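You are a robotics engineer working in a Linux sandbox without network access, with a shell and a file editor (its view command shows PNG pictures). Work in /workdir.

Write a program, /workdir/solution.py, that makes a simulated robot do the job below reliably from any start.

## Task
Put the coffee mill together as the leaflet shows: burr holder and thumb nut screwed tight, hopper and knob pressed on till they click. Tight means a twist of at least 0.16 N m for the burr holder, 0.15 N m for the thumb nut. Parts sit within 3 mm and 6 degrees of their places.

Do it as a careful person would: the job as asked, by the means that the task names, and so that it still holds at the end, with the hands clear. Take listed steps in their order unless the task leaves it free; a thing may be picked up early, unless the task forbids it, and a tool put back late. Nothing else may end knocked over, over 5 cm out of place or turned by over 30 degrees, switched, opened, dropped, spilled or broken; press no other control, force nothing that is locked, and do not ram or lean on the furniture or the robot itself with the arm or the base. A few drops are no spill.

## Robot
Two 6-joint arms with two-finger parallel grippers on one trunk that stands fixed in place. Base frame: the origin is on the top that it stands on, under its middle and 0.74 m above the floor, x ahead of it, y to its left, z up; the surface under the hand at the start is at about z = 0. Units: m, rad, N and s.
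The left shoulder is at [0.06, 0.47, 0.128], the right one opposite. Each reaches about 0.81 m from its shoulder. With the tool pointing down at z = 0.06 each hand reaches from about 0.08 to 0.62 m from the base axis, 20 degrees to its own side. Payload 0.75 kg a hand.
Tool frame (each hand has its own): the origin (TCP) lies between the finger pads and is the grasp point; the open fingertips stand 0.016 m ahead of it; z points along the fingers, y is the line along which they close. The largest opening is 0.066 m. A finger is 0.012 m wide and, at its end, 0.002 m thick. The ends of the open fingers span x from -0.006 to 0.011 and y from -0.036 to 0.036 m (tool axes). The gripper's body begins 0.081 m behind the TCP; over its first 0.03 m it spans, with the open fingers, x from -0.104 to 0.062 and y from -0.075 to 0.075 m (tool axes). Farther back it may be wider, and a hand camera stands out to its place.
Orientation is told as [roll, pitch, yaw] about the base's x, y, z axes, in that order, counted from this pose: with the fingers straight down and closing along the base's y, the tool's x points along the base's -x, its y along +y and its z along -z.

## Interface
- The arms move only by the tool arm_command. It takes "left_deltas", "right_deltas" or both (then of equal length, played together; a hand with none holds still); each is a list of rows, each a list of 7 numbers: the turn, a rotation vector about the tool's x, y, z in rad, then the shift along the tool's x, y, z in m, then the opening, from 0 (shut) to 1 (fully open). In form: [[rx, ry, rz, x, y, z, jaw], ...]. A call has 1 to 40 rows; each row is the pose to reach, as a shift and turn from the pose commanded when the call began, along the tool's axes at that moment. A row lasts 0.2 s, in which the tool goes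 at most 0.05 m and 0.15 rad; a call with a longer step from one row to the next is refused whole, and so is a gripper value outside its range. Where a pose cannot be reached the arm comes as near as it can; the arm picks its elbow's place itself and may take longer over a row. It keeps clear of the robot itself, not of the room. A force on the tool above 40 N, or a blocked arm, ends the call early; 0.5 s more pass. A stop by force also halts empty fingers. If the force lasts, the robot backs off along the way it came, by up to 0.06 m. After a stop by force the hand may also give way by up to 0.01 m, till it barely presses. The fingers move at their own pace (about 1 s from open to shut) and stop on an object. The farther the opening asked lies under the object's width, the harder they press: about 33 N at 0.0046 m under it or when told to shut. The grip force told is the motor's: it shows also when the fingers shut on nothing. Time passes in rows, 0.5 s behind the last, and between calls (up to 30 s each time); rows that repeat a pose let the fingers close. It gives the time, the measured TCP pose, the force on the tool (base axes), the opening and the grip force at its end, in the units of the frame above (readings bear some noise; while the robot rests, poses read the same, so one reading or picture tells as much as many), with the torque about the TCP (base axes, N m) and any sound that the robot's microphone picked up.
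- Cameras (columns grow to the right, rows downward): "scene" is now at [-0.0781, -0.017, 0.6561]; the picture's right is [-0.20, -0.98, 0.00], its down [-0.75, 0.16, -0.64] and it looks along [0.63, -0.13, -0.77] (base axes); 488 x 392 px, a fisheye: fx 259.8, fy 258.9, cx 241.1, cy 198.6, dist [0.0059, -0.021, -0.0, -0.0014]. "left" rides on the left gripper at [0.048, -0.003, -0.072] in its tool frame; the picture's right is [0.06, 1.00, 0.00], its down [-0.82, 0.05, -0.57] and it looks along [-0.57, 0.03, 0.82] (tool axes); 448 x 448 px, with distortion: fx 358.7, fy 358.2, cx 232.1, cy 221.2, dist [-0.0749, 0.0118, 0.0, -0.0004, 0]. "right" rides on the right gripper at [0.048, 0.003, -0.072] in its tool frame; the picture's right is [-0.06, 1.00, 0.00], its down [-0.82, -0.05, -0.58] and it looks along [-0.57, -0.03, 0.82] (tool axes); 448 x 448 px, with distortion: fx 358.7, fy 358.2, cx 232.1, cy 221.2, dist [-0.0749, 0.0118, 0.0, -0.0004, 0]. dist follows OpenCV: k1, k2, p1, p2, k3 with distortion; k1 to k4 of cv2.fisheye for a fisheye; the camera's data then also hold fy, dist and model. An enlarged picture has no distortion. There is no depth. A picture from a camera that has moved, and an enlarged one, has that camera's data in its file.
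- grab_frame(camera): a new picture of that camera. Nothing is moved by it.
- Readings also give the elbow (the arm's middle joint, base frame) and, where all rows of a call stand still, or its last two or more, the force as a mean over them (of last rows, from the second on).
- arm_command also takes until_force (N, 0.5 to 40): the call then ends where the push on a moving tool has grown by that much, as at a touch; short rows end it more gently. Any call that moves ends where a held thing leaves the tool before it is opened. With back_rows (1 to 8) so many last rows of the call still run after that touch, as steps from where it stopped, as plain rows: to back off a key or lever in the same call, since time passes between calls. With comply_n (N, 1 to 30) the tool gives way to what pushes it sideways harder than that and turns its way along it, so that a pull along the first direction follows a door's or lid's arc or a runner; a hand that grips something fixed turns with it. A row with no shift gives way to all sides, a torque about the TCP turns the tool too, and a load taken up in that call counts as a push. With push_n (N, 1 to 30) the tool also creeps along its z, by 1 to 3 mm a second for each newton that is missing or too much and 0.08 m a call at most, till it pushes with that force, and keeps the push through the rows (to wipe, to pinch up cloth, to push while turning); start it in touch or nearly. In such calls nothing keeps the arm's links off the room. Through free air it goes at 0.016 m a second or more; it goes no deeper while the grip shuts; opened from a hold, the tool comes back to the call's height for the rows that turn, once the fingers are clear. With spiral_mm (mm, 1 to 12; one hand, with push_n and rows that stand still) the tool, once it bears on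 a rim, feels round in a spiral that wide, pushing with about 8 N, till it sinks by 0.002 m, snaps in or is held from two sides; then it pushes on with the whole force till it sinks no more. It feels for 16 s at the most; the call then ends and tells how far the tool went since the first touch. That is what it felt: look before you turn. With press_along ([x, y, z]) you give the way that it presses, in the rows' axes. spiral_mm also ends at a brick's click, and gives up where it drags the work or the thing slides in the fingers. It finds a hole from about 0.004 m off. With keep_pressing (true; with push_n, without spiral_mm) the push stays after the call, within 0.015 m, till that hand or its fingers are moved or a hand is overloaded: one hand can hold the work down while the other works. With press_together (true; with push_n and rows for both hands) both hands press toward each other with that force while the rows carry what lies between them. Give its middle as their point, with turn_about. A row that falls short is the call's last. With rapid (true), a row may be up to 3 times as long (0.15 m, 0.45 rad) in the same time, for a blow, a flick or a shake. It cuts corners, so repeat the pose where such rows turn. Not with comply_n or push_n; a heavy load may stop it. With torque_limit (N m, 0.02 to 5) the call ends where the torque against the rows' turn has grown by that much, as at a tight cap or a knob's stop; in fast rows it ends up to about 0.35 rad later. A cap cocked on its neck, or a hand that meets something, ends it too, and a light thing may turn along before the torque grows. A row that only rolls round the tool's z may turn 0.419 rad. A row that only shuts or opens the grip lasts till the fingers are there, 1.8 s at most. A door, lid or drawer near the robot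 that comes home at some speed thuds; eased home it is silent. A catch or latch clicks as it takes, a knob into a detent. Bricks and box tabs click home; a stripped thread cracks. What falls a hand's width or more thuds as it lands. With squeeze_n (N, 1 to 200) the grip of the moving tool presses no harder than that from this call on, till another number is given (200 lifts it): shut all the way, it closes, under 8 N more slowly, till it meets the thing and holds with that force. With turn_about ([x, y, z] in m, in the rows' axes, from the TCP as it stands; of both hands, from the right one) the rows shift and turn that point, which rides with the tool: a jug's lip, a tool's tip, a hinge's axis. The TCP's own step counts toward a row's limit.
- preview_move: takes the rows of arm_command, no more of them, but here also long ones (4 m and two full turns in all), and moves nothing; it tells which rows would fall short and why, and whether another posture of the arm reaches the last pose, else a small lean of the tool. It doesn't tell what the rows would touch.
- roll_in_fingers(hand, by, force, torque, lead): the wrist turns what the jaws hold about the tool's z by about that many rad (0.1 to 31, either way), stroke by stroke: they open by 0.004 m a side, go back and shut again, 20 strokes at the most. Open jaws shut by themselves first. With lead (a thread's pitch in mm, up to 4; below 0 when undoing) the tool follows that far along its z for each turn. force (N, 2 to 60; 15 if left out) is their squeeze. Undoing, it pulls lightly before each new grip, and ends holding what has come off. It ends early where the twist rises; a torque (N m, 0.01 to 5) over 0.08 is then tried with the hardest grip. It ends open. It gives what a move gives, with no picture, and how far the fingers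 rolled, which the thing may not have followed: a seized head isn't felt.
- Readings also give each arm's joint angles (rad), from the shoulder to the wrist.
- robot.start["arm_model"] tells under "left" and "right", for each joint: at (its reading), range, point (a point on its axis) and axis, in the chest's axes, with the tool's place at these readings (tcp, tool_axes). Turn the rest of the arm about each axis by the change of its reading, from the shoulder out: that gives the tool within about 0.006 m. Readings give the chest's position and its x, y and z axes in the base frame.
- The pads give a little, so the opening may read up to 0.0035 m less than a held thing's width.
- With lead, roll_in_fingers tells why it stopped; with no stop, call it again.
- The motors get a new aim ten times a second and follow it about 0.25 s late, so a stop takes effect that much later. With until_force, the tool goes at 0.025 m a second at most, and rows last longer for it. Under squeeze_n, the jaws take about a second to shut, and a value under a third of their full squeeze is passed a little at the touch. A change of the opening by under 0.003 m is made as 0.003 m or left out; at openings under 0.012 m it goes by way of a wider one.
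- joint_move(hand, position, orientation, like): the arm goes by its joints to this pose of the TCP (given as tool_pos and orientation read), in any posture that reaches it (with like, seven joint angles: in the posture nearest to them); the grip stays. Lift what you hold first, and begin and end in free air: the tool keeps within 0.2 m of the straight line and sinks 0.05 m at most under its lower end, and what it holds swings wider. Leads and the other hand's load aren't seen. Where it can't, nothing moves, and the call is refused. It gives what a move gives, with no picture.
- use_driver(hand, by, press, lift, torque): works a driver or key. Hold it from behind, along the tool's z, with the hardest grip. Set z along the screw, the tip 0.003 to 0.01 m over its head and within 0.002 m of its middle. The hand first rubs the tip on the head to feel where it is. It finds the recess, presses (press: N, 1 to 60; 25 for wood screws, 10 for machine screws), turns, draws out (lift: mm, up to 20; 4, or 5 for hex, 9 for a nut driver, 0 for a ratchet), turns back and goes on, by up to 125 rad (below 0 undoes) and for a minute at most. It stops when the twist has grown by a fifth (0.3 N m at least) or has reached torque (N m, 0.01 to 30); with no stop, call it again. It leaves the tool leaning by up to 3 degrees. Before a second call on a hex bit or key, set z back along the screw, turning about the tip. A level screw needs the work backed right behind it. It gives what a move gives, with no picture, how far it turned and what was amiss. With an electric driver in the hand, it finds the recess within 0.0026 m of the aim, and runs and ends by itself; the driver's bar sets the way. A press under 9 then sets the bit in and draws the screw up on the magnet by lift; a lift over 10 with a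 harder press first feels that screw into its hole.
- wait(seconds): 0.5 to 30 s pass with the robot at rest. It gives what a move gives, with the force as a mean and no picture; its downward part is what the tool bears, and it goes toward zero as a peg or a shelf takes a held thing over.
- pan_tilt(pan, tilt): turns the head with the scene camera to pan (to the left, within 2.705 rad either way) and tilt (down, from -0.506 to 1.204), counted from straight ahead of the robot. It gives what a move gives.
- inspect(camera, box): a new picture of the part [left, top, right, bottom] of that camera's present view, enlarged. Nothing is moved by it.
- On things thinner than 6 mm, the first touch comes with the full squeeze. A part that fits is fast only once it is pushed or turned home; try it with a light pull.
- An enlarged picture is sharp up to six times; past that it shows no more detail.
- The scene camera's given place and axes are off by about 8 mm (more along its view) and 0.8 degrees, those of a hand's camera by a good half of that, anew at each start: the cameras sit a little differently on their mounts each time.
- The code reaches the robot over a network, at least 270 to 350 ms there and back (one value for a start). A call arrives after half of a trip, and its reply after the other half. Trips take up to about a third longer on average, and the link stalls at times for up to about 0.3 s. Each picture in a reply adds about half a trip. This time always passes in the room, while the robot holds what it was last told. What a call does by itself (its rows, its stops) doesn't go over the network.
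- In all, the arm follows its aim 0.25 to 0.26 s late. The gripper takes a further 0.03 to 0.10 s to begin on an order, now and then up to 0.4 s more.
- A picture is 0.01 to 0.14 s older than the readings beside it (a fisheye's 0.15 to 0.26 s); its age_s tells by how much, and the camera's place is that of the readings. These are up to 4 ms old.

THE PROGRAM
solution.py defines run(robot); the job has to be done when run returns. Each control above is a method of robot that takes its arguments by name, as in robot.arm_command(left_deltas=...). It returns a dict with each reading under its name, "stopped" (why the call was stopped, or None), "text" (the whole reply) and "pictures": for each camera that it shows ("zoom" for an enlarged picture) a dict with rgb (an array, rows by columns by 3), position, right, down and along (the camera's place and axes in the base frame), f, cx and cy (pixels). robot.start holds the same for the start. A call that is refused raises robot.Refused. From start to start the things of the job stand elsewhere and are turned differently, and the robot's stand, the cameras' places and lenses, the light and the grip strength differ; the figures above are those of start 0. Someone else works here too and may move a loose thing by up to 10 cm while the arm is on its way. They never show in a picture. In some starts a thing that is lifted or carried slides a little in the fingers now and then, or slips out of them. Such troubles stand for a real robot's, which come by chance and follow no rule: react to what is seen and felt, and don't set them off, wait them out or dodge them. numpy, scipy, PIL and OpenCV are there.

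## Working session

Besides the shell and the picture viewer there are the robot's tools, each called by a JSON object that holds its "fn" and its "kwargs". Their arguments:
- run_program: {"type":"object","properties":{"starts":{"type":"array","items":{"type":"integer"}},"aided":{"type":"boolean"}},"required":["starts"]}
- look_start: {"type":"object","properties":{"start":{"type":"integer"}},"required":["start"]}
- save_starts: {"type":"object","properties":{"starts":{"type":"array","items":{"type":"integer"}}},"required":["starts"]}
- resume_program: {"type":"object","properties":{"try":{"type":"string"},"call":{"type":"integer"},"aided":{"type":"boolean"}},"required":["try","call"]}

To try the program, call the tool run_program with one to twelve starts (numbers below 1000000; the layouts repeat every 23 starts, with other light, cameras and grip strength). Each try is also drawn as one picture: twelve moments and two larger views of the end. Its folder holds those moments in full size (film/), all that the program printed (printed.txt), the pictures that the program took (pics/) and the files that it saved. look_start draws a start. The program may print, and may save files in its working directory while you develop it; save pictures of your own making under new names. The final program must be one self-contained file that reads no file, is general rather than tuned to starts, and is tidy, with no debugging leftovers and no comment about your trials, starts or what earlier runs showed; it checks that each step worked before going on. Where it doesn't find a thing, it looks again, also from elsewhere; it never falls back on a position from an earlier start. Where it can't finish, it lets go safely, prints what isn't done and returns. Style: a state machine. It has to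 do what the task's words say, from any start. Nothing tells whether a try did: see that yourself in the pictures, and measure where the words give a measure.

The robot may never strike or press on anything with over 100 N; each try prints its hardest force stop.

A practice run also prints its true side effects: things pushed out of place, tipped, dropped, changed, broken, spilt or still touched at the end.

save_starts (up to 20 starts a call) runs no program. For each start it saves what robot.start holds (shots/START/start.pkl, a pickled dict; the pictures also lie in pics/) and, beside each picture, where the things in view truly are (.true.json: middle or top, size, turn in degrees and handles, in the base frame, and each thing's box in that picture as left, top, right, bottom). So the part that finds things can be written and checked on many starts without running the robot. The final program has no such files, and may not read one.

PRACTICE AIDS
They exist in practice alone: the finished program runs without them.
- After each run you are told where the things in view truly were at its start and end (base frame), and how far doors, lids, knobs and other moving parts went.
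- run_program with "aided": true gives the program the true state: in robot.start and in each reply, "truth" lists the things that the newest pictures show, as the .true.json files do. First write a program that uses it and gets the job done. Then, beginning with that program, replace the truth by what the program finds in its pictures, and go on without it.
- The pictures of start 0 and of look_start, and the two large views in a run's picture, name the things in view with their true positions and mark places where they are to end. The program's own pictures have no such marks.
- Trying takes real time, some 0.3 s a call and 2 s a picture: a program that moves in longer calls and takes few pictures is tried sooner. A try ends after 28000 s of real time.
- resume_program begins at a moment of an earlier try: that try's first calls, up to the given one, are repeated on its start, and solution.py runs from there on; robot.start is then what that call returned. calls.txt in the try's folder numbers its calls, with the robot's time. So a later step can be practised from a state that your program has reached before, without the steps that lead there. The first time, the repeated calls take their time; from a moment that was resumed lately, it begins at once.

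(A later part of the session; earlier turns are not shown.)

```bash
cd /workdir; grep "PROBE\|TROUBLE\|STATE\|stopped" runs/048_start2/log.txt | cut -c1-170
```

```text
[176  404.1] STATE PREPARE ring right cpu 0
[177  410.0] STATE PICK hopper right cpu 0
[189  431.7] STATE INSERT hopper right cpu 1
[227  506.2] STATE CHECK hopper right cpu 21
[229  506.2] STATE FASTEN hopper right cpu 25
[240] stopped: None heard: snap
[242  538.5] STATE CHECK hopper right cpu 30
[244  538.5] STATE PREPARE crank right cpu 35
[244  538.5] STATE PICK crank right cpu 35
[252  560.1] STATE INSERT crank right cpu 35
[292  629.7] STATE CHECK crank right cpu 49
[295  629.7] STATE PREPARE nut right cpu 51
[310  663.6] STATE PICK nut left cpu 60
[319  686.8] STATE INSERT nut left cpu 61
[335  726.0] STATE CHECK nut left cpu 74
[337  726.0] STATE FASTEN nut left cpu 77
[350  755.4] PROBE placed 66.0 [0.16, 0.0, 0.162]
[358  769.6] PROBE gripped rolled -162.6 T -0.020 [-0.02] over6 -2161 n-c 7 c-s 0 crank -102 tilt 8 nut 0.162 sp 0.118
[362  777.9] PROBE stroke rolled 158.7 T 0.030 [0.03] over6 -1851 n-c -5 c-s 2 crank -110 tilt 5 nut 0.161 sp 0.118
[372  797.3] PROBE regrip rolled -161.6 T 0.030 [0.03] over6 -1851 n-c -3 c-s 0 crank -109 tilt 7 nut 0.161 sp 0.118
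[376  805.6] PROBE stroke rolled 159.2 T 0.030 [0.03] over6 -1532 n-c 7 c-s 1 crank -110 tilt 5 nut 0.16 sp 0.118
[387  824.3] PROBE regrip rolled -163.6 T 0.020 [0.02] over6 -1533 n-c 9 c-s 0 crank -109 tilt 7 nut 0.16 sp 0.118
[391  832.8] PROBE stroke rolled 158.8 T 0.040 [0.04] over6 -1214 n-c -12 c-s 2 crank -110 tilt 4 nut 0.159 sp 0.118
[401  851.2] PROBE regrip rolled -165.3 T 0.030 [0.03] over6 -1213 n-c -11 c-s 0 crank -107 tilt 8 nut 0.159 sp 0.118
[405  859.5] PROBE stroke rolled 158.7 T 0.020 [0.02] over6 -895 n-c -2 c-s 3 crank -110 tilt 4 nut 0.158 sp 0.118
[416  878.5] PROBE regrip rolled -161.3 T -0.020 [-0.02] over6 -895 n-c 1 c-s 0 crank -108 tilt 8 nut 0.158 sp 0.118
[420  886.9] PROBE stroke rolled 158.8 T 0.050 [0.05] over6 -579 n-c 13 c-s 2 crank -110 tilt 5 nut 0.158 sp 0.119
[430  903.5] PROBE regrip rolled -158.6 T -0.010 [-0.01] over6 -579 n-c -15 c-s 0 crank -109 tilt 7 nut 0.157 sp 0.118
[434  911.8] PROBE stroke rolled 159.0 T 0.050 [0.05] over6 -265 n-c -3 c-s 4 crank -109 tilt 3 nut 0.156 sp 0.118
[444  932.1] PROBE regrip rolled -164.1 T 0.000 [0.0] over6 -266 n-c 0 c-s 2 crank -109 tilt 4 nut 0.156 sp 0.118
[447  937.4] PROBE stroke rolled -13.3 T 0.060 [0.06] over6 -118 n-c -1 c-s 5 crank -109 tilt 1 nut 0.156 sp 0.118
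[457  957.2] PROBE regrip rolled -143.8 T 0.000 [0.0] over6 -118 n-c 1 c-s 3 crank -109 tilt 3 nut 0.156 sp 0.118
[461  963.1] PROBE cw rolled -138.5 T 0.040 [0.05, 0.03] over6 -114 n-c -5 c-s 5 crank -109 tilt 3 nut 0.156 sp 0.118
[464  967.1] PROBE cw rolled -133.0 T 0.045 [0.04, 0.05] over6 -109 n-c -10 c-s 5 crank -109 tilt 3 nut 0.156 sp 0.118
[467  971.0] PROBE cw rolled -126.9 T 0.035 [0.03, 0.04] over6 -103 n-c 14 c-s 5 crank -109 tilt 3 nut 0.156 sp 0.118
[470  974.9] PROBE cw rolled -121.2 T 0.030 [0.02, 0.04] over6 -97 n-c 8 c-s 5 crank -109 tilt 3 nut 0.156 sp 0.118
[473  978.9] PROBE cw rolled -115.6 T 0.040 [0.02, 0.06] over6 -91 n-c 2 c-s 5 crank -109 tilt 3 nut 0.156 sp 0.118
[476  982.8] PROBE cw rolled -110.0 T 0.050 [0.05, 0.05] over6 -87 n-c -3 c-s 6 crank -109 tilt 2 nut 0.156 sp 0.118
[479  986.8] PROBE cw rolled -104.4 T 0.025 [0.03, 0.02] over6 -81 n-c -9 c-s 6 crank -109 tilt 2 nut 0.156 sp 0.118
[482  990.8] PROBE cw rolled -98.6 T 0.020 [0.0, 0.04] over6 -75 n-c -15 c-s 6 crank -109 tilt 2 nut 0.156 sp 0.118
[485  994.7] PROBE cw rolled -92.8 T 0.035 [0.05, 0.02] over6 -69 n-c 9 c-s 6 crank -109 tilt 2 nut 0.156 sp 0.118
[488  998.5] PROBE cw rolled -86.9 T 0.030 [0.05, 0.01] over6 -64 n-c 4 c-s 6 crank -109 tilt 2 nut 0.156 sp 0.118
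[491 1002.5] PROBE cw rolled -81.4 T 0.050 [0.06, 0.04] over6 -58 n-c -2 c-s 6 crank -109 tilt 2 nut 0.156 sp 0.118
[494 1006.4] PROBE cw rolled -75.4 T 0.040 [0.06, 0.02] over6 -52 n-c -8 c-s 6 crank -109 tilt 2 nut 0.156 sp 0.118
[497 1010.3] PROBE cw rolled -69.7 T 0.045 [0.04, 0.05] over6 -46 n-c -14 c-s 6 crank -109 tilt 2 nut 0.156 sp 0.118
[500 1014.2] PROBE cw rolled -64.3 T 0.055 [0.06, 0.05] over6 -41 n-c 11 c-s 6 crank -109 tilt 2 nut 0.156 sp 0.118
[503 1018.2] PROBE cw rolled -58.5 T 0.035 [0.03, 0.04] over6 -35 n-c 5 c-s 6 crank -109 tilt 2 nut 0.156 sp 0.118
[506 1021.5] PROBE ccw rolled -60.4 T -0.010 [-0.04, 0.02] over6 -35 n-c 6 c-s 5 crank -108 tilt 2 nut 0.156 sp 0.118
[509 1024.8] PROBE ccw rolled -63.0 T -0.015 [-0.02, -0.01] over6 -35 n-c 6 c-s 5 crank -105 tilt 2 nut 0.156 sp 0.118
[512 1028.1] PROBE ccw rolled -65.6 T -0.005 [0.0, -0.01] over6 -35 n-c 6 c-s 5 crank -103 tilt 2 nut 0.156 sp 0.118
[515 1031.6] PROBE ccw rolled -68.0 T -0.030 [-0.04, -0.02] over6 -35 n-c 6 c-s 5 crank -100 tilt 2 nut 0.156 sp 0.118
[518 1034.9] PROBE ccw rolled -70.5 T -0.025 [-0.02, -0.03] over6 -35 n-c 6 c-s 5 crank -98 tilt 2 nut 0.156 sp 0.118
[521 1038.2] PROBE ccw rolled -73.0 T -0.010 [-0.01, -0.01] over6 -35 n-c 7 c-s 4 crank -97 tilt 2 nut 0.156 sp 0.118
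[524 1041.6] PROBE ccw rolled -76.0 T -0.025 [-0.03, -0.02] over6 -36 n-c 11 c-s 1 crank -97 tilt 2 nut 0.156 sp 0.118
[527 1045.0] PROBE ccw rolled -78.1 T -0.030 [-0.04, -0.02] over6 -36 n-c 12 c-s 0 crank -96 tilt 2 nut 0.156 sp 0.118
[530 1048.3] PROBE ccw rolled -81.1 T -0.020 [-0.02, -0.02] over6 -36 n-c -14 c-s -4 crank -97 tilt 2 nut 0.156 sp 0.118
[533 1051.6] PROBE ccw rolled -83.4 T 0.010 [0.0, 0.02] over6 -36 n-c -12 c-s -6 crank -97 tilt 2 nut 0.156 sp 0.118
[536 1055.0] PROBE ccw rolled -85.9 T -0.015 [0.0, -0.03] over6 -38 n-c -11 c-s -5 crank -96 tilt 2 nut 0.156 sp 0.118
[539 1058.3] PROBE ccw rolled -88.4 T -0.055 [-0.05, -0.06] over6 -41 n-c -8 c-s -5 crank -96 tilt 2 nut 0.156 sp 0.118
[542 1061.8] PROBE cw rolled -86.2 T -0.010 [0.0, -0.02] over6 -41 n-c -8 c-s -5 crank -98 tilt 1 nut 0.156 sp 0.118
[545 1065.4] PROBE cw rolled -83.4 T 0.050 [0.03, 0.07] over6 -41 n-c -8 c-s -5 crank -101 tilt 1 nut 0.156 sp 0.118
[548 1068.9] PROBE cw rolled -80.3 T 0.005 [-0.01, 0.02] over6 -40 n-c -9 c-s -5 crank -103 tilt 1 nut 0.156 sp 0.118
[551 1072.5] PROBE cw rolled -77.7 T 0.030 [0.06, 0.0] over6 -40 n-c -9 c-s -5 crank -106 tilt 1 nut 0.156 sp 0.118
[554 1076.0] PROBE cw rolled -74.7 T 0.025 [0.03, 0.02] over6 -40 n-c -9 c-s -5 crank -109 tilt 1 nut 0.156 sp 0.118
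[557 1079.4] PROBE cw rolled -72.0 T 0.010 [0.01, 0.01] over6 -39 n-c -11 c-s -4 crank -109 tilt 1 nut 0.156 sp 0.118
[560 1083.0] PROBE cw rolled -69.4 T 0.035 [0.03, 0.04] over6 -38 n-c -14 c-s -2 crank -109 tilt 1 nut 0.156 sp 0.118
[563 1086.5] PROBE cw rolled -66.3 T 0.020 [0.01, 0.03] over6 -37 n-c 13 c-s 0 crank -109 tilt 1 nut 0.156 sp 0.118
[566 1090.0] PROBE cw rolled -63.3 T -0.020 [-0.03, -0.01] over6 -36 n-c 10 c-s 2 crank -109 tilt 1 nut 0.156 sp 0.118
[569 1093.6] PROBE cw rolled -60.7 T 0.010 [0.0, 0.02] over6 -35 n-c 7 c-s 4 crank -109 tilt 1 nut 0.156 sp 0.118
[572 1097.2] PROBE cw rolled -57.7 T 0.010 [0.01, 0.01] over6 -33 n-c 4 c-s 5 crank -109 tilt 1 nut 0.156 sp 0.118
[575 1100.8] PROBE cw rolled -54.8 T 0.020 [0.03, 0.01] over6 -30 n-c 1 c-s 5 crank -109 tilt 1 nut 0.156 sp 0.118
[578 1104.3] PROBE cw rolled -52.0 T 0.045 [0.04, 0.05] over6 -28 n-c -2 c-s 6 crank -109 tilt 1 nut 0.156 sp 0.118
[581 1107.8] PROBE cw rolled -49.0 T 0.045 [0.03, 0.06] over6 -25 n-c -5 c-s 6 crank -109 tilt 1 nut 0.156 sp 0.118
[584 1111.3] PROBE cw rolled -46.3 T 0.060 [0.07, 0.05] over6 -23 n-c -7 c-s 6 crank -109 tilt 1 nut 0.156 sp 0.118
[587 1114.9] PROBE cw rolled -43.5 T 0.050 [0.05, 0.05] over6 -20 n-c -10 c-s 6 crank -109 tilt 1 nut 0.156 sp 0.118
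[590 1118.4] PROBE cw rolled -40.5 T 0.045 [0.04, 0.05] over6 -17 n-c -13 c-s 6 crank -109 tilt 1 nut 0.156 sp 0.118
[593 1121.9] PROBE cw rolled -37.8 T 0.060 [0.07, 0.05] over6 -14 n-c 14 c-s 6 crank -109 tilt 1 nut 0.156 sp 0.118
[596 1125.4] PROBE cw rolled -35.0 T 0.065 [0.07, 0.06] over6 -11 n-c 11 c-s 6 crank -109 tilt 1 nut 0.156 sp 0.118
[599 1128.9] PROBE cw rolled -32.1 T 0.065 [0.09, 0.04] over6 -9 n-c 10 c-s 5 crank -110 tilt 1 nut 0.156 sp 0.118
[602 1132.4] PROBE cw rolled -29.3 T 0.055 [0.06, 0.05] over6 -6 n-c 7 c-s 5 crank -110 tilt 1 nut 0.156 sp 0.118
[605 1135.9] PROBE cw rolled -26.3 T 0.050 [0.05, 0.05] over6 -4 n-c 4 c-s 6 crank -110 tilt 1 nut 0.156 sp 0.118
[608 1139.4] PROBE cw rolled -23.5 T 0.095 [0.12, 0.07] over6 -1 n-c 1 c-s 6 crank -110 tilt 1 nut 0.155 sp 0.118
[611 1142.9] PROBE cw rolled -20.8 T 0.075 [0.09, 0.06] over6 2 n-c -2 c-s 6 crank -110 tilt 1 nut 0.155 sp 0.118
[614 1146.5] PROBE cw rolled -17.6 T 0.065 [0.07, 0.06] over6 5 n-c -5 c-s 6 crank -110 tilt 1 nut 0.156 sp 0.118
[617 1149.7] PROBE ccw rolled -19.8 T -0.045 [-0.04, -0.05] over6 5 n-c -5 c-s 6 crank -108 tilt 1 nut 0.155 sp 0.118
[620 1153.0] PROBE ccw rolled -22.2 T -0.010 [0.0, -0.02] over6 5 n-c -5 c-s 6 crank -105 tilt 1 nut 0.155 sp 0.118
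[623 1156.3] PROBE ccw rolled -25.4 T -0.035 [-0.05, -0.02] over6 5 n-c -5 c-s 6 crank -102 tilt 1 nut 0.155 sp 0.118
[626 1159.5] PROBE ccw rolled -27.5 T -0.020 [-0.04, 0.0] over6 5 n-c -5 c-s 6 crank -100 tilt 1 nut 0.155 sp 0.118
[629 1162.9] PROBE ccw rolled -30.2 T -0.040 [-0.04, -0.04] over6 5 n-c -5 c-s 6 crank -98 tilt 1 nut 0.155 sp 0.118
[632 1166.2] PROBE ccw rolled -32.8 T -0.040 [-0.06, -0.02] over6 4 n-c -4 c-s 6 crank -96 tilt 1 nut 0.155 sp 0.118
[635 1169.5] PROBE ccw rolled -35.0 T -0.060 [-0.04, -0.08] over6 2 n-c -2 c-s 6 crank -96 tilt 1 nut 0.155 sp 0.118
[638 1172.8] PROBE ccw rolled -37.8 T -0.035 [-0.06, -0.01] over6 -1 n-c 1 c-s 6 crank -96 tilt 1 nut 0.155 sp 0.118
[641 1176.3] PROBE cw rolled -35.7 T 0.030 [0.02, 0.04] over6 -1 n-c 1 c-s 6 crank -98 tilt 0 nut 0.155 sp 0.118
[644 1179.8] PROBE cw rolled -32.6 T 0.005 [0.03, -0.02] over6 -1 n-c 1 c-s 6 crank -101 tilt 0 nut 0.155 sp 0.118
[647 1183.3] PROBE cw rolled -29.7 T 0.045 [0.06, 0.03] over6 -1 n-c 1 c-s 6 crank -104 tilt 0 nut 0.155 sp 0.118
[650 1186.8] PROBE cw rolled -27.2 T 0.040 [0.06, 0.02] over6 0 n-c 1 c-s 5 crank -107 tilt 0 nut 0.155 sp 0.118
[653 1190.5] PROBE cw rolled -24.1 T 0.090 [0.07, 0.11] over6 1 n-c 0 c-s 5 crank -109 tilt 0 nut 0.155 sp 0.118
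[656 1194.0] PROBE cw rolled -21.6 T 0.055 [0.05, 0.06] over6 3 n-c -2 c-s 5 crank -109 tilt 0 nut 0.155 sp 0.118
[659 1197.5] PROBE cw rolled -18.4 T 0.085 [0.11, 0.06] over6 6 n-c -6 c-s 6 crank -109 tilt 0 nut 0.155 sp 0.118
[662 1201.0] PROBE cw rolled -15.9 T 0.050 [0.04, 0.06] over6 8 n-c -8 c-s 6 crank -109 tilt 0 nut 0.155 sp 0.118
[665 1204.5] PROBE cw rolled -12.7 T 0.055 [0.07, 0.04] over6 11 n-c -10 c-s 5 crank -110 tilt 0 nut 0.155 sp 0.118
[668 1208.0] PROBE cw rolled -9.9 T 0.100 [0.1, 0.1] over6 14 n-c -13 c-s 5 crank -110 tilt 0 nut 0.155 sp 0.118
[671 1211.7] PROBE cw rolled -7.2 T 0.050 [0.05, 0.05] over6 16 n-c 14 c-s 6 crank -110 tilt 0 nut 0.155 sp 0.118
[674 1215.4] PROBE cw rolled -4.2 T 0.100 [0.12, 0.08] over6 19 n-c 11 c-s 6 crank -110 tilt 0 nut 0.155 sp 0.118
[677 1218.9] PROBE cw rolled -1.5 T 0.080 [0.1, 0.06] over6 21 n-c 9 c-s 6 crank -110 tilt 0 nut 0.155 sp 0.118
[680 1222.5] PROBE cw rolled 1.4 T 0.090 [0.09, 0.09] over6 24 n-c 6 c-s 6 crank -110 tilt 0 nut 0.155 sp 0.118
[683 1226.1] PROBE cw rolled 4.3 T 0.080 [0.13, 0.03] over6 27 n-c 3 c-s 6 crank -110 tilt 0 nut 0.155 sp 0.118
[686 1229.5] PROBE cw rolled 7.2 T 0.085 [0.11, 0.06] over6 30 n-c 0 c-s 6 crank -110 tilt 0 nut 0.155 sp 0.118
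[689 1233.0] PROBE cw rolled 9.9 T 0.105 [0.13, 0.08] over6 32 n-c -2 c-s 6 crank -111 tilt 0 nut 0.155 sp 0.118
[692 1236.6] PROBE cw rolled 12.8 T 0.090 [0.11, 0.07] over6 34 n-c -4 c-s 6 crank -111 tilt 0 nut 0.155 sp 0.118
[695 1240.0] PROBE cw rolled 15.5 T 0.130 [0.16, 0.1] over6 37 n-c -7 c-s 6 crank -111 tilt 0 nut 0.155 sp 0.118
[698 1243.4] PROBE ccw rolled 13.8 T -0.040 [-0.06, -0.02] over6 38 n-c -8 c-s 6 crank -109 tilt 0 nut 0.155 sp 0.118
[701 1246.7] PROBE ccw rolled 11.4 T -0.030 [-0.03, -0.03] over6 37 n-c -7 c-s 6 crank -107 tilt 0 nut 0.155 sp 0.118
[704 1250.0] PROBE ccw rolled 8.7 T -0.005 [-0.01, 0.0] over6 37 n-c -7 c-s 6 crank -104 tilt 0 nut 0.155 sp 0.118
[707 1253.4] PROBE ccw rolled 6.1 T -0.025 [-0.05, 0.0] over6 38 n-c -8 c-s 6 crank -101 tilt 0 nut 0.155 sp 0.118
[710 1256.7] PROBE ccw rolled 3.7 T -0.025 [-0.02, -0.03] over6 37 n-c -7 c-s 6 crank -99 tilt 0 nut 0.155 sp 0.118
[713 1260.0] PROBE ccw rolled 0.9 T -0.080 [-0.06, -0.1] over6 38 n-c -7 c-s 5 crank -97 tilt 0 nut 0.155 sp 0.118
[716 1263.3] PROBE ccw rolled -1.5 T -0.115 [-0.17, -0.06] over6 35 n-c -5 c-s 6 crank -96 tilt 0 nut 0.155 sp 0.118
[719 1266.6] PROBE ccw rolled -4.1 T -0.060 [-0.07, -0.05] over6 34 n-c -3 c-s 5 crank -96 tilt 0 nut 0.155 sp 0.118
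[722 1269.9] PROBE ccw rolled -6.4 T -0.100 [-0.15, -0.05] over6 32 n-c -1 c-s 5 crank -96 tilt 0 nut 0.155 sp 0.118
[725 1273.4] PROBE cw rolled -4.2 T 0.035 [0.01, 0.06] over6 32 n-c -1 c-s 5 crank -98 tilt 0 nut 0.155 sp 0.118
[728 1276.9] PROBE cw rolled -1.5 T 0.015 [0.06, -0.03] over6 31 n-c -1 c-s 6 crank -100 tilt 0 nut 0.155 sp 0.118
[731 1280.5] PROBE cw rolled 1.4 T 0.030 [0.04, 0.02] over6 31 n-c -1 c-s 6 crank -103 tilt 0 nut 0.155 sp 0.118
[734 1284.0] PROBE cw rolled 3.9 T 0.040 [0.06, 0.02] over6 32 n-c -1 c-s 5 crank -106 tilt 0 nut 0.155 sp 0.118
[737 1287.5] PROBE cw rolled 6.9 T 0.045 [0.05, 0.04] over6 32 n-c -1 c-s 5 crank -109 tilt 0 nut 0.155 sp 0.118
[740 1290.9] PROBE cw rolled 9.8 T 0.095 [0.09, 0.1] over6 33 n-c -3 c-s 6 crank -110 tilt 0 nut 0.155 sp 0.118
[743 1294.5] PROBE cw rolled 12.5 T 0.085 [0.11, 0.06] over6 35 n-c -5 c-s 6 crank -110 tilt 0 nut 0.155 sp 0.118
[746 1297.9] PROBE cw rolled 15.6 T 0.115 [0.1, 0.13] over6 38 n-c -8 c-s 6 crank -110 tilt 0 nut 0.155 sp 0.118
[749 1301.5] PROBE cw rolled 18.2 T 0.085 [0.12, 0.05] over6 41 n-c -11 c-s 6 crank -110 tilt 0 nut 0.155 sp 0.118
[752 1305.0] PROBE cw rolled 21.4 T 0.100 [0.12, 0.08] over6 44 n-c -13 c-s 5 crank -111 tilt 0 nut 0.155 sp 0.118
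[755 1308.5] PROBE cw rolled 23.6 T 0.080 [0.1, 0.06] over6 45 n-c -15 c-s 6 crank -111 tilt 0 nut 0.155 sp 0.118
[758 1312.0] PROBE cw rolled 26.9 T 0.125 [0.18, 0.07] over6 49 n-c 11 c-s 6 crank -111 tilt 0 nut 0.155 sp 0.118
[761 1315.5] PROBE cw rolled 29.7 T 0.130 [0.16, 0.1] over6 51 n-c 9 c-s 6 crank -111 tilt 0 nut 0.155 sp 0.118
[764 1319.1] PROBE cw rolled 32.3 T 0.160 [0.17, 0.15] over6 54 n-c 6 c-s 6 crank -111 tilt 0 nut 0.155 sp 0.118
[767 1322.7] PROBE cw rolled 35.6 T 0.125 [0.15, 0.1] over6 57 n-c 3 c-s 6 crank -111 tilt 0 nut 0.155 sp 0.118
[770 1326.1] PROBE cw rolled 38.3 T 0.135 [0.17, 0.1] over6 60 n-c 0 c-s 6 crank -111 tilt 0 nut 0.155 sp 0.118
[773 1329.4] PROBE ccw rolled 36.3 T -0.015 [0.0, -0.03] over6 60 n-c 0 c-s 6 crank -109 tilt 0 nut 0.155 sp 0.118
[776 1332.7] PROBE ccw rolled 34.0 T -0.025 [0.0, -0.05] over6 60 n-c 0 c-s 6 crank -107 tilt 0 nut 0.155 sp 0.118
[779 1336.0] PROBE ccw rolled 31.5 T -0.035 [-0.01, -0.06] over6 59 n-c 1 c-s 6 crank -105 tilt 0 nut 0.155 sp 0.118
[782 1339.4] PROBE ccw rolled 28.8 T -0.025 [-0.03, -0.02] over6 60 n-c 0 c-s 6 crank -102 tilt 0 nut 0.155 sp 0.118
[785 1342.8] PROBE ccw rolled 26.1 T -0.030 [-0.05, -0.01] over6 60 n-c 0 c-s 6 crank -99 tilt 0 nut 0.155 sp 0.118
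[788 1346.0] PROBE ccw rolled 23.6 T -0.015 [-0.02, -0.01] over6 59 n-c 1 c-s 6 crank -97 tilt 0 nut 0.155 sp 0.118
[791 1349.5] PROBE ccw rolled 21.3 T -0.105 [-0.13, -0.08] over6 59 n-c 1 c-s 6 crank -95 tilt 0 nut 0.155 sp 0.118
[794 1352.8] PROBE ccw rolled 18.7 T -0.105 [-0.13, -0.08] over6 57 n-c 3 c-s 6 crank -95 tilt 0 nut 0.155 sp 0.118
[797 1356.1] PROBE ccw rolled 16.0 T -0.125 [-0.18, -0.07] over6 54 n-c 6 c-s 6 crank -95 tilt 0 nut 0.155 sp 0.118
[800 1359.7] PROBE cw rolled 18.4 T 0.020 [0.0, 0.04] over6 54 n-c 6 c-s 6 crank -97 tilt 0 nut 0.155 sp 0.118
[803 1363.2] PROBE cw rolled 20.9 T 0.035 [0.02, 0.05] over6 54 n-c 6 c-s 6 crank -100 tilt 0 nut 0.155 sp 0.118
[806 1366.8] PROBE cw rolled 24.0 T 0.030 [0.05, 0.01] over6 54 n-c 6 c-s 6 crank -103 tilt 0 nut 0.155 sp 0.118
[809 1370.3] PROBE cw rolled 26.7 T 0.025 [0.0, 0.05] over6 55 n-c 6 c-s 5 crank -106 tilt 0 nut 0.155 sp 0.118
[812 1373.8] PROBE cw rolled 29.6 T 0.020 [0.03, 0.01] over6 55 n-c 6 c-s 5 crank -109 tilt 0 nut 0.155 sp 0.118
[815 1377.3] PROBE cw rolled 32.2 T 0.095 [0.11, 0.08] over6 55 n-c 6 c-s 5 crank -111 tilt 0 nut 0.155 sp 0.118
[818 1380.8] PROBE cw rolled 35.1 T 0.120 [0.14, 0.1] over6 57 n-c 3 c-s 6 crank -111 tilt 0 nut 0.155 sp 0.118
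[821 1384.4] PROBE cw rolled 38.2 T 0.135 [0.19, 0.08] over6 60 n-c 0 c-s 6 crank -111 tilt 0 nut 0.155 sp 0.118
[824 1387.9] PROBE cw rolled 40.9 T 0.155 [0.19, 0.12] over6 62 n-c -1 c-s 5 crank -112 tilt 0 nut 0.155 sp 0.118
[827 1391.4] PROBE cw rolled 43.3 T 0.155 [0.17, 0.14] over6 63 n-c -3 c-s 6 crank -112 tilt 0 nut 0.155 sp 0.118
[830 1394.8] PROBE cw rolled 46.3 T 0.150 [0.18, 0.12] over6 66 n-c -6 c-s 6 crank -112 tilt 0 nut 0.155 sp 0.118
[833 1398.3] PROBE cw rolled 49.4 T 0.140 [0.2, 0.08] over6 69 n-c -9 c-s 6 crank -112 tilt 0 nut 0.155 sp 0.118
[836 1401.8] PROBE cw rolled 52.1 T 0.105 [0.15, 0.06] over6 72 n-c -12 c-s 6 crank -112 tilt 0 nut 0.155 sp 0.118
[839 1405.3] PROBE cw rolled 54.8 T 0.160 [0.19, 0.13] over6 75 n-c -15 c-s 6 crank -112 tilt 0 nut 0.155 sp 0.118
[842 1408.8] PROBE cw rolled 57.9 T 0.115 [0.16, 0.07] over6 78 n-c 12 c-s 6 crank -112 tilt 0 nut 0.155 sp 0.118
[845 1412.3] PROBE cw rolled 60.5 T 0.165 [0.22, 0.11] over6 80 n-c 10 c-s 6 crank -112 tilt 0 nut 0.155 sp 0.118
[848 1415.9] PROBE cw rolled 63.3 T 0.145 [0.2, 0.09] over6 83 n-c 7 c-s 6 crank -112 tilt 0 nut 0.155 sp 0.118
[851 1419.4] PROBE cw rolled 66.7 T 0.145 [0.19, 0.1] over6 86 n-c 4 c-s 6 crank -112 tilt 0 nut 0.155 sp 0.118
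[854 1423.0] PROBE cw rolled 69.3 T 0.155 [0.18, 0.13] over6 88 n-c 1 c-s 7 crank -112 tilt 0 nut 0.155 sp 0.118
[857 1426.6] PROBE cw rolled 71.9 T 0.295 [0.33, 0.26] over6 90 n-c 0 c-s 6 crank -113 tilt 0 nut 0.155 sp 0.118
[860 1430.1] PROBE cw rolled 74.2 T 0.330 [0.33, 0.33] over6 90 n-c -1 c-s 7 crank -113 tilt 0 nut 0.155 sp 0.118
[863 1433.6] PROBE cw rolled 77.2 T 0.355 [0.36, 0.35] over6 90 n-c 0 c-s 6 crank -114 tilt 0 nut 0.155 sp 0.118
[866 1437.1] PROBE cw rolled 79.8 T 0.330 [0.33, 0.33] over6 90 n-c 0 c-s 6 crank -114 tilt 0 nut 0.155 sp 0.118
[869 1440.6] PROBE cw rolled 83.2 T 0.310 [0.33, 0.29] over6 90 n-c 0 c-s 6 crank -114 tilt 0 nut 0.155 sp 0.118
[872 1444.1] PROBE cw rolled 86.7 T 0.110 [0.07, 0.15] over6 90 n-c 0 c-s 6 crank -113 tilt 0 nut 0.155 sp 0.118
[875 1447.7] PROBE cw rolled 88.7 T 0.280 [0.32, 0.24] over6 90 n-c 0 c-s 6 crank -113 tilt 0 nut 0.155 sp 0.118
[878 1451.2] PROBE cw rolled 92.1 T 0.155 [0.15, 0.16] over6 90 n-c 0 c-s 6 crank -113 tilt 0 nut 0.155 sp 0.118
[881 1454.6] PROBE cw rolled 94.5 T 0.260 [0.24, 0.28] over6 90 n-c 0 c-s 6 crank -113 tilt 1 nut 0.155 sp 0.118
[884 1458.1] PROBE cw rolled 97.2 T 0.245 [0.26, 0.23] over6 90 n-c 0 c-s 6 crank -113 tilt 1 nut 0.155 sp 0.118
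[887 1461.6] PROBE cw rolled 100.2 T 0.205 [0.21, 0.2] over6 90 n-c 0 c-s 6 crank -112 tilt 1 nut 0.155 sp 0.118
[890 1465.1] PROBE cw rolled 102.5 T 0.415 [0.44, 0.39] over6 90 n-c 0 c-s 6 crank -113 tilt 1 nut 0.156 sp 0.118
[893 1468.7] PROBE cw rolled 106.2 T 0.215 [0.21, 0.22] over6 90 n-c 0 c-s 6 crank -113 tilt 1 nut 0.155 sp 0.118
[896 1472.2] PROBE cw rolled 109.0 T 0.150 [0.17, 0.13] over6 90 n-c -1 c-s 7 crank -110 tilt 1 nut 0.156 sp 0.118
[899 1475.7] PROBE cw rolled 112.6 T 0.070 [0.07, 0.07] over6 90 n-c 0 c-s 6 crank -109 tilt 2 nut 0.156 sp 0.118
[902 1479.3] PROBE cw rolled 114.1 T 0.320 [0.35, 0.29] over6 91 n-c -1 c-s 6 crank -109 tilt 2 nut 0.156 sp 0.118
[905 1483.0] PROBE cw rolled 117.8 T 0.180 [0.24, 0.12] over6 90 n-c 0 c-s 6 crank -109 tilt 2 nut 0.156 sp 0.119
[906] stopped: stopped in row 3 (left hand): the held thing left the tool; the commanded pose is now the measured one heard: None
```

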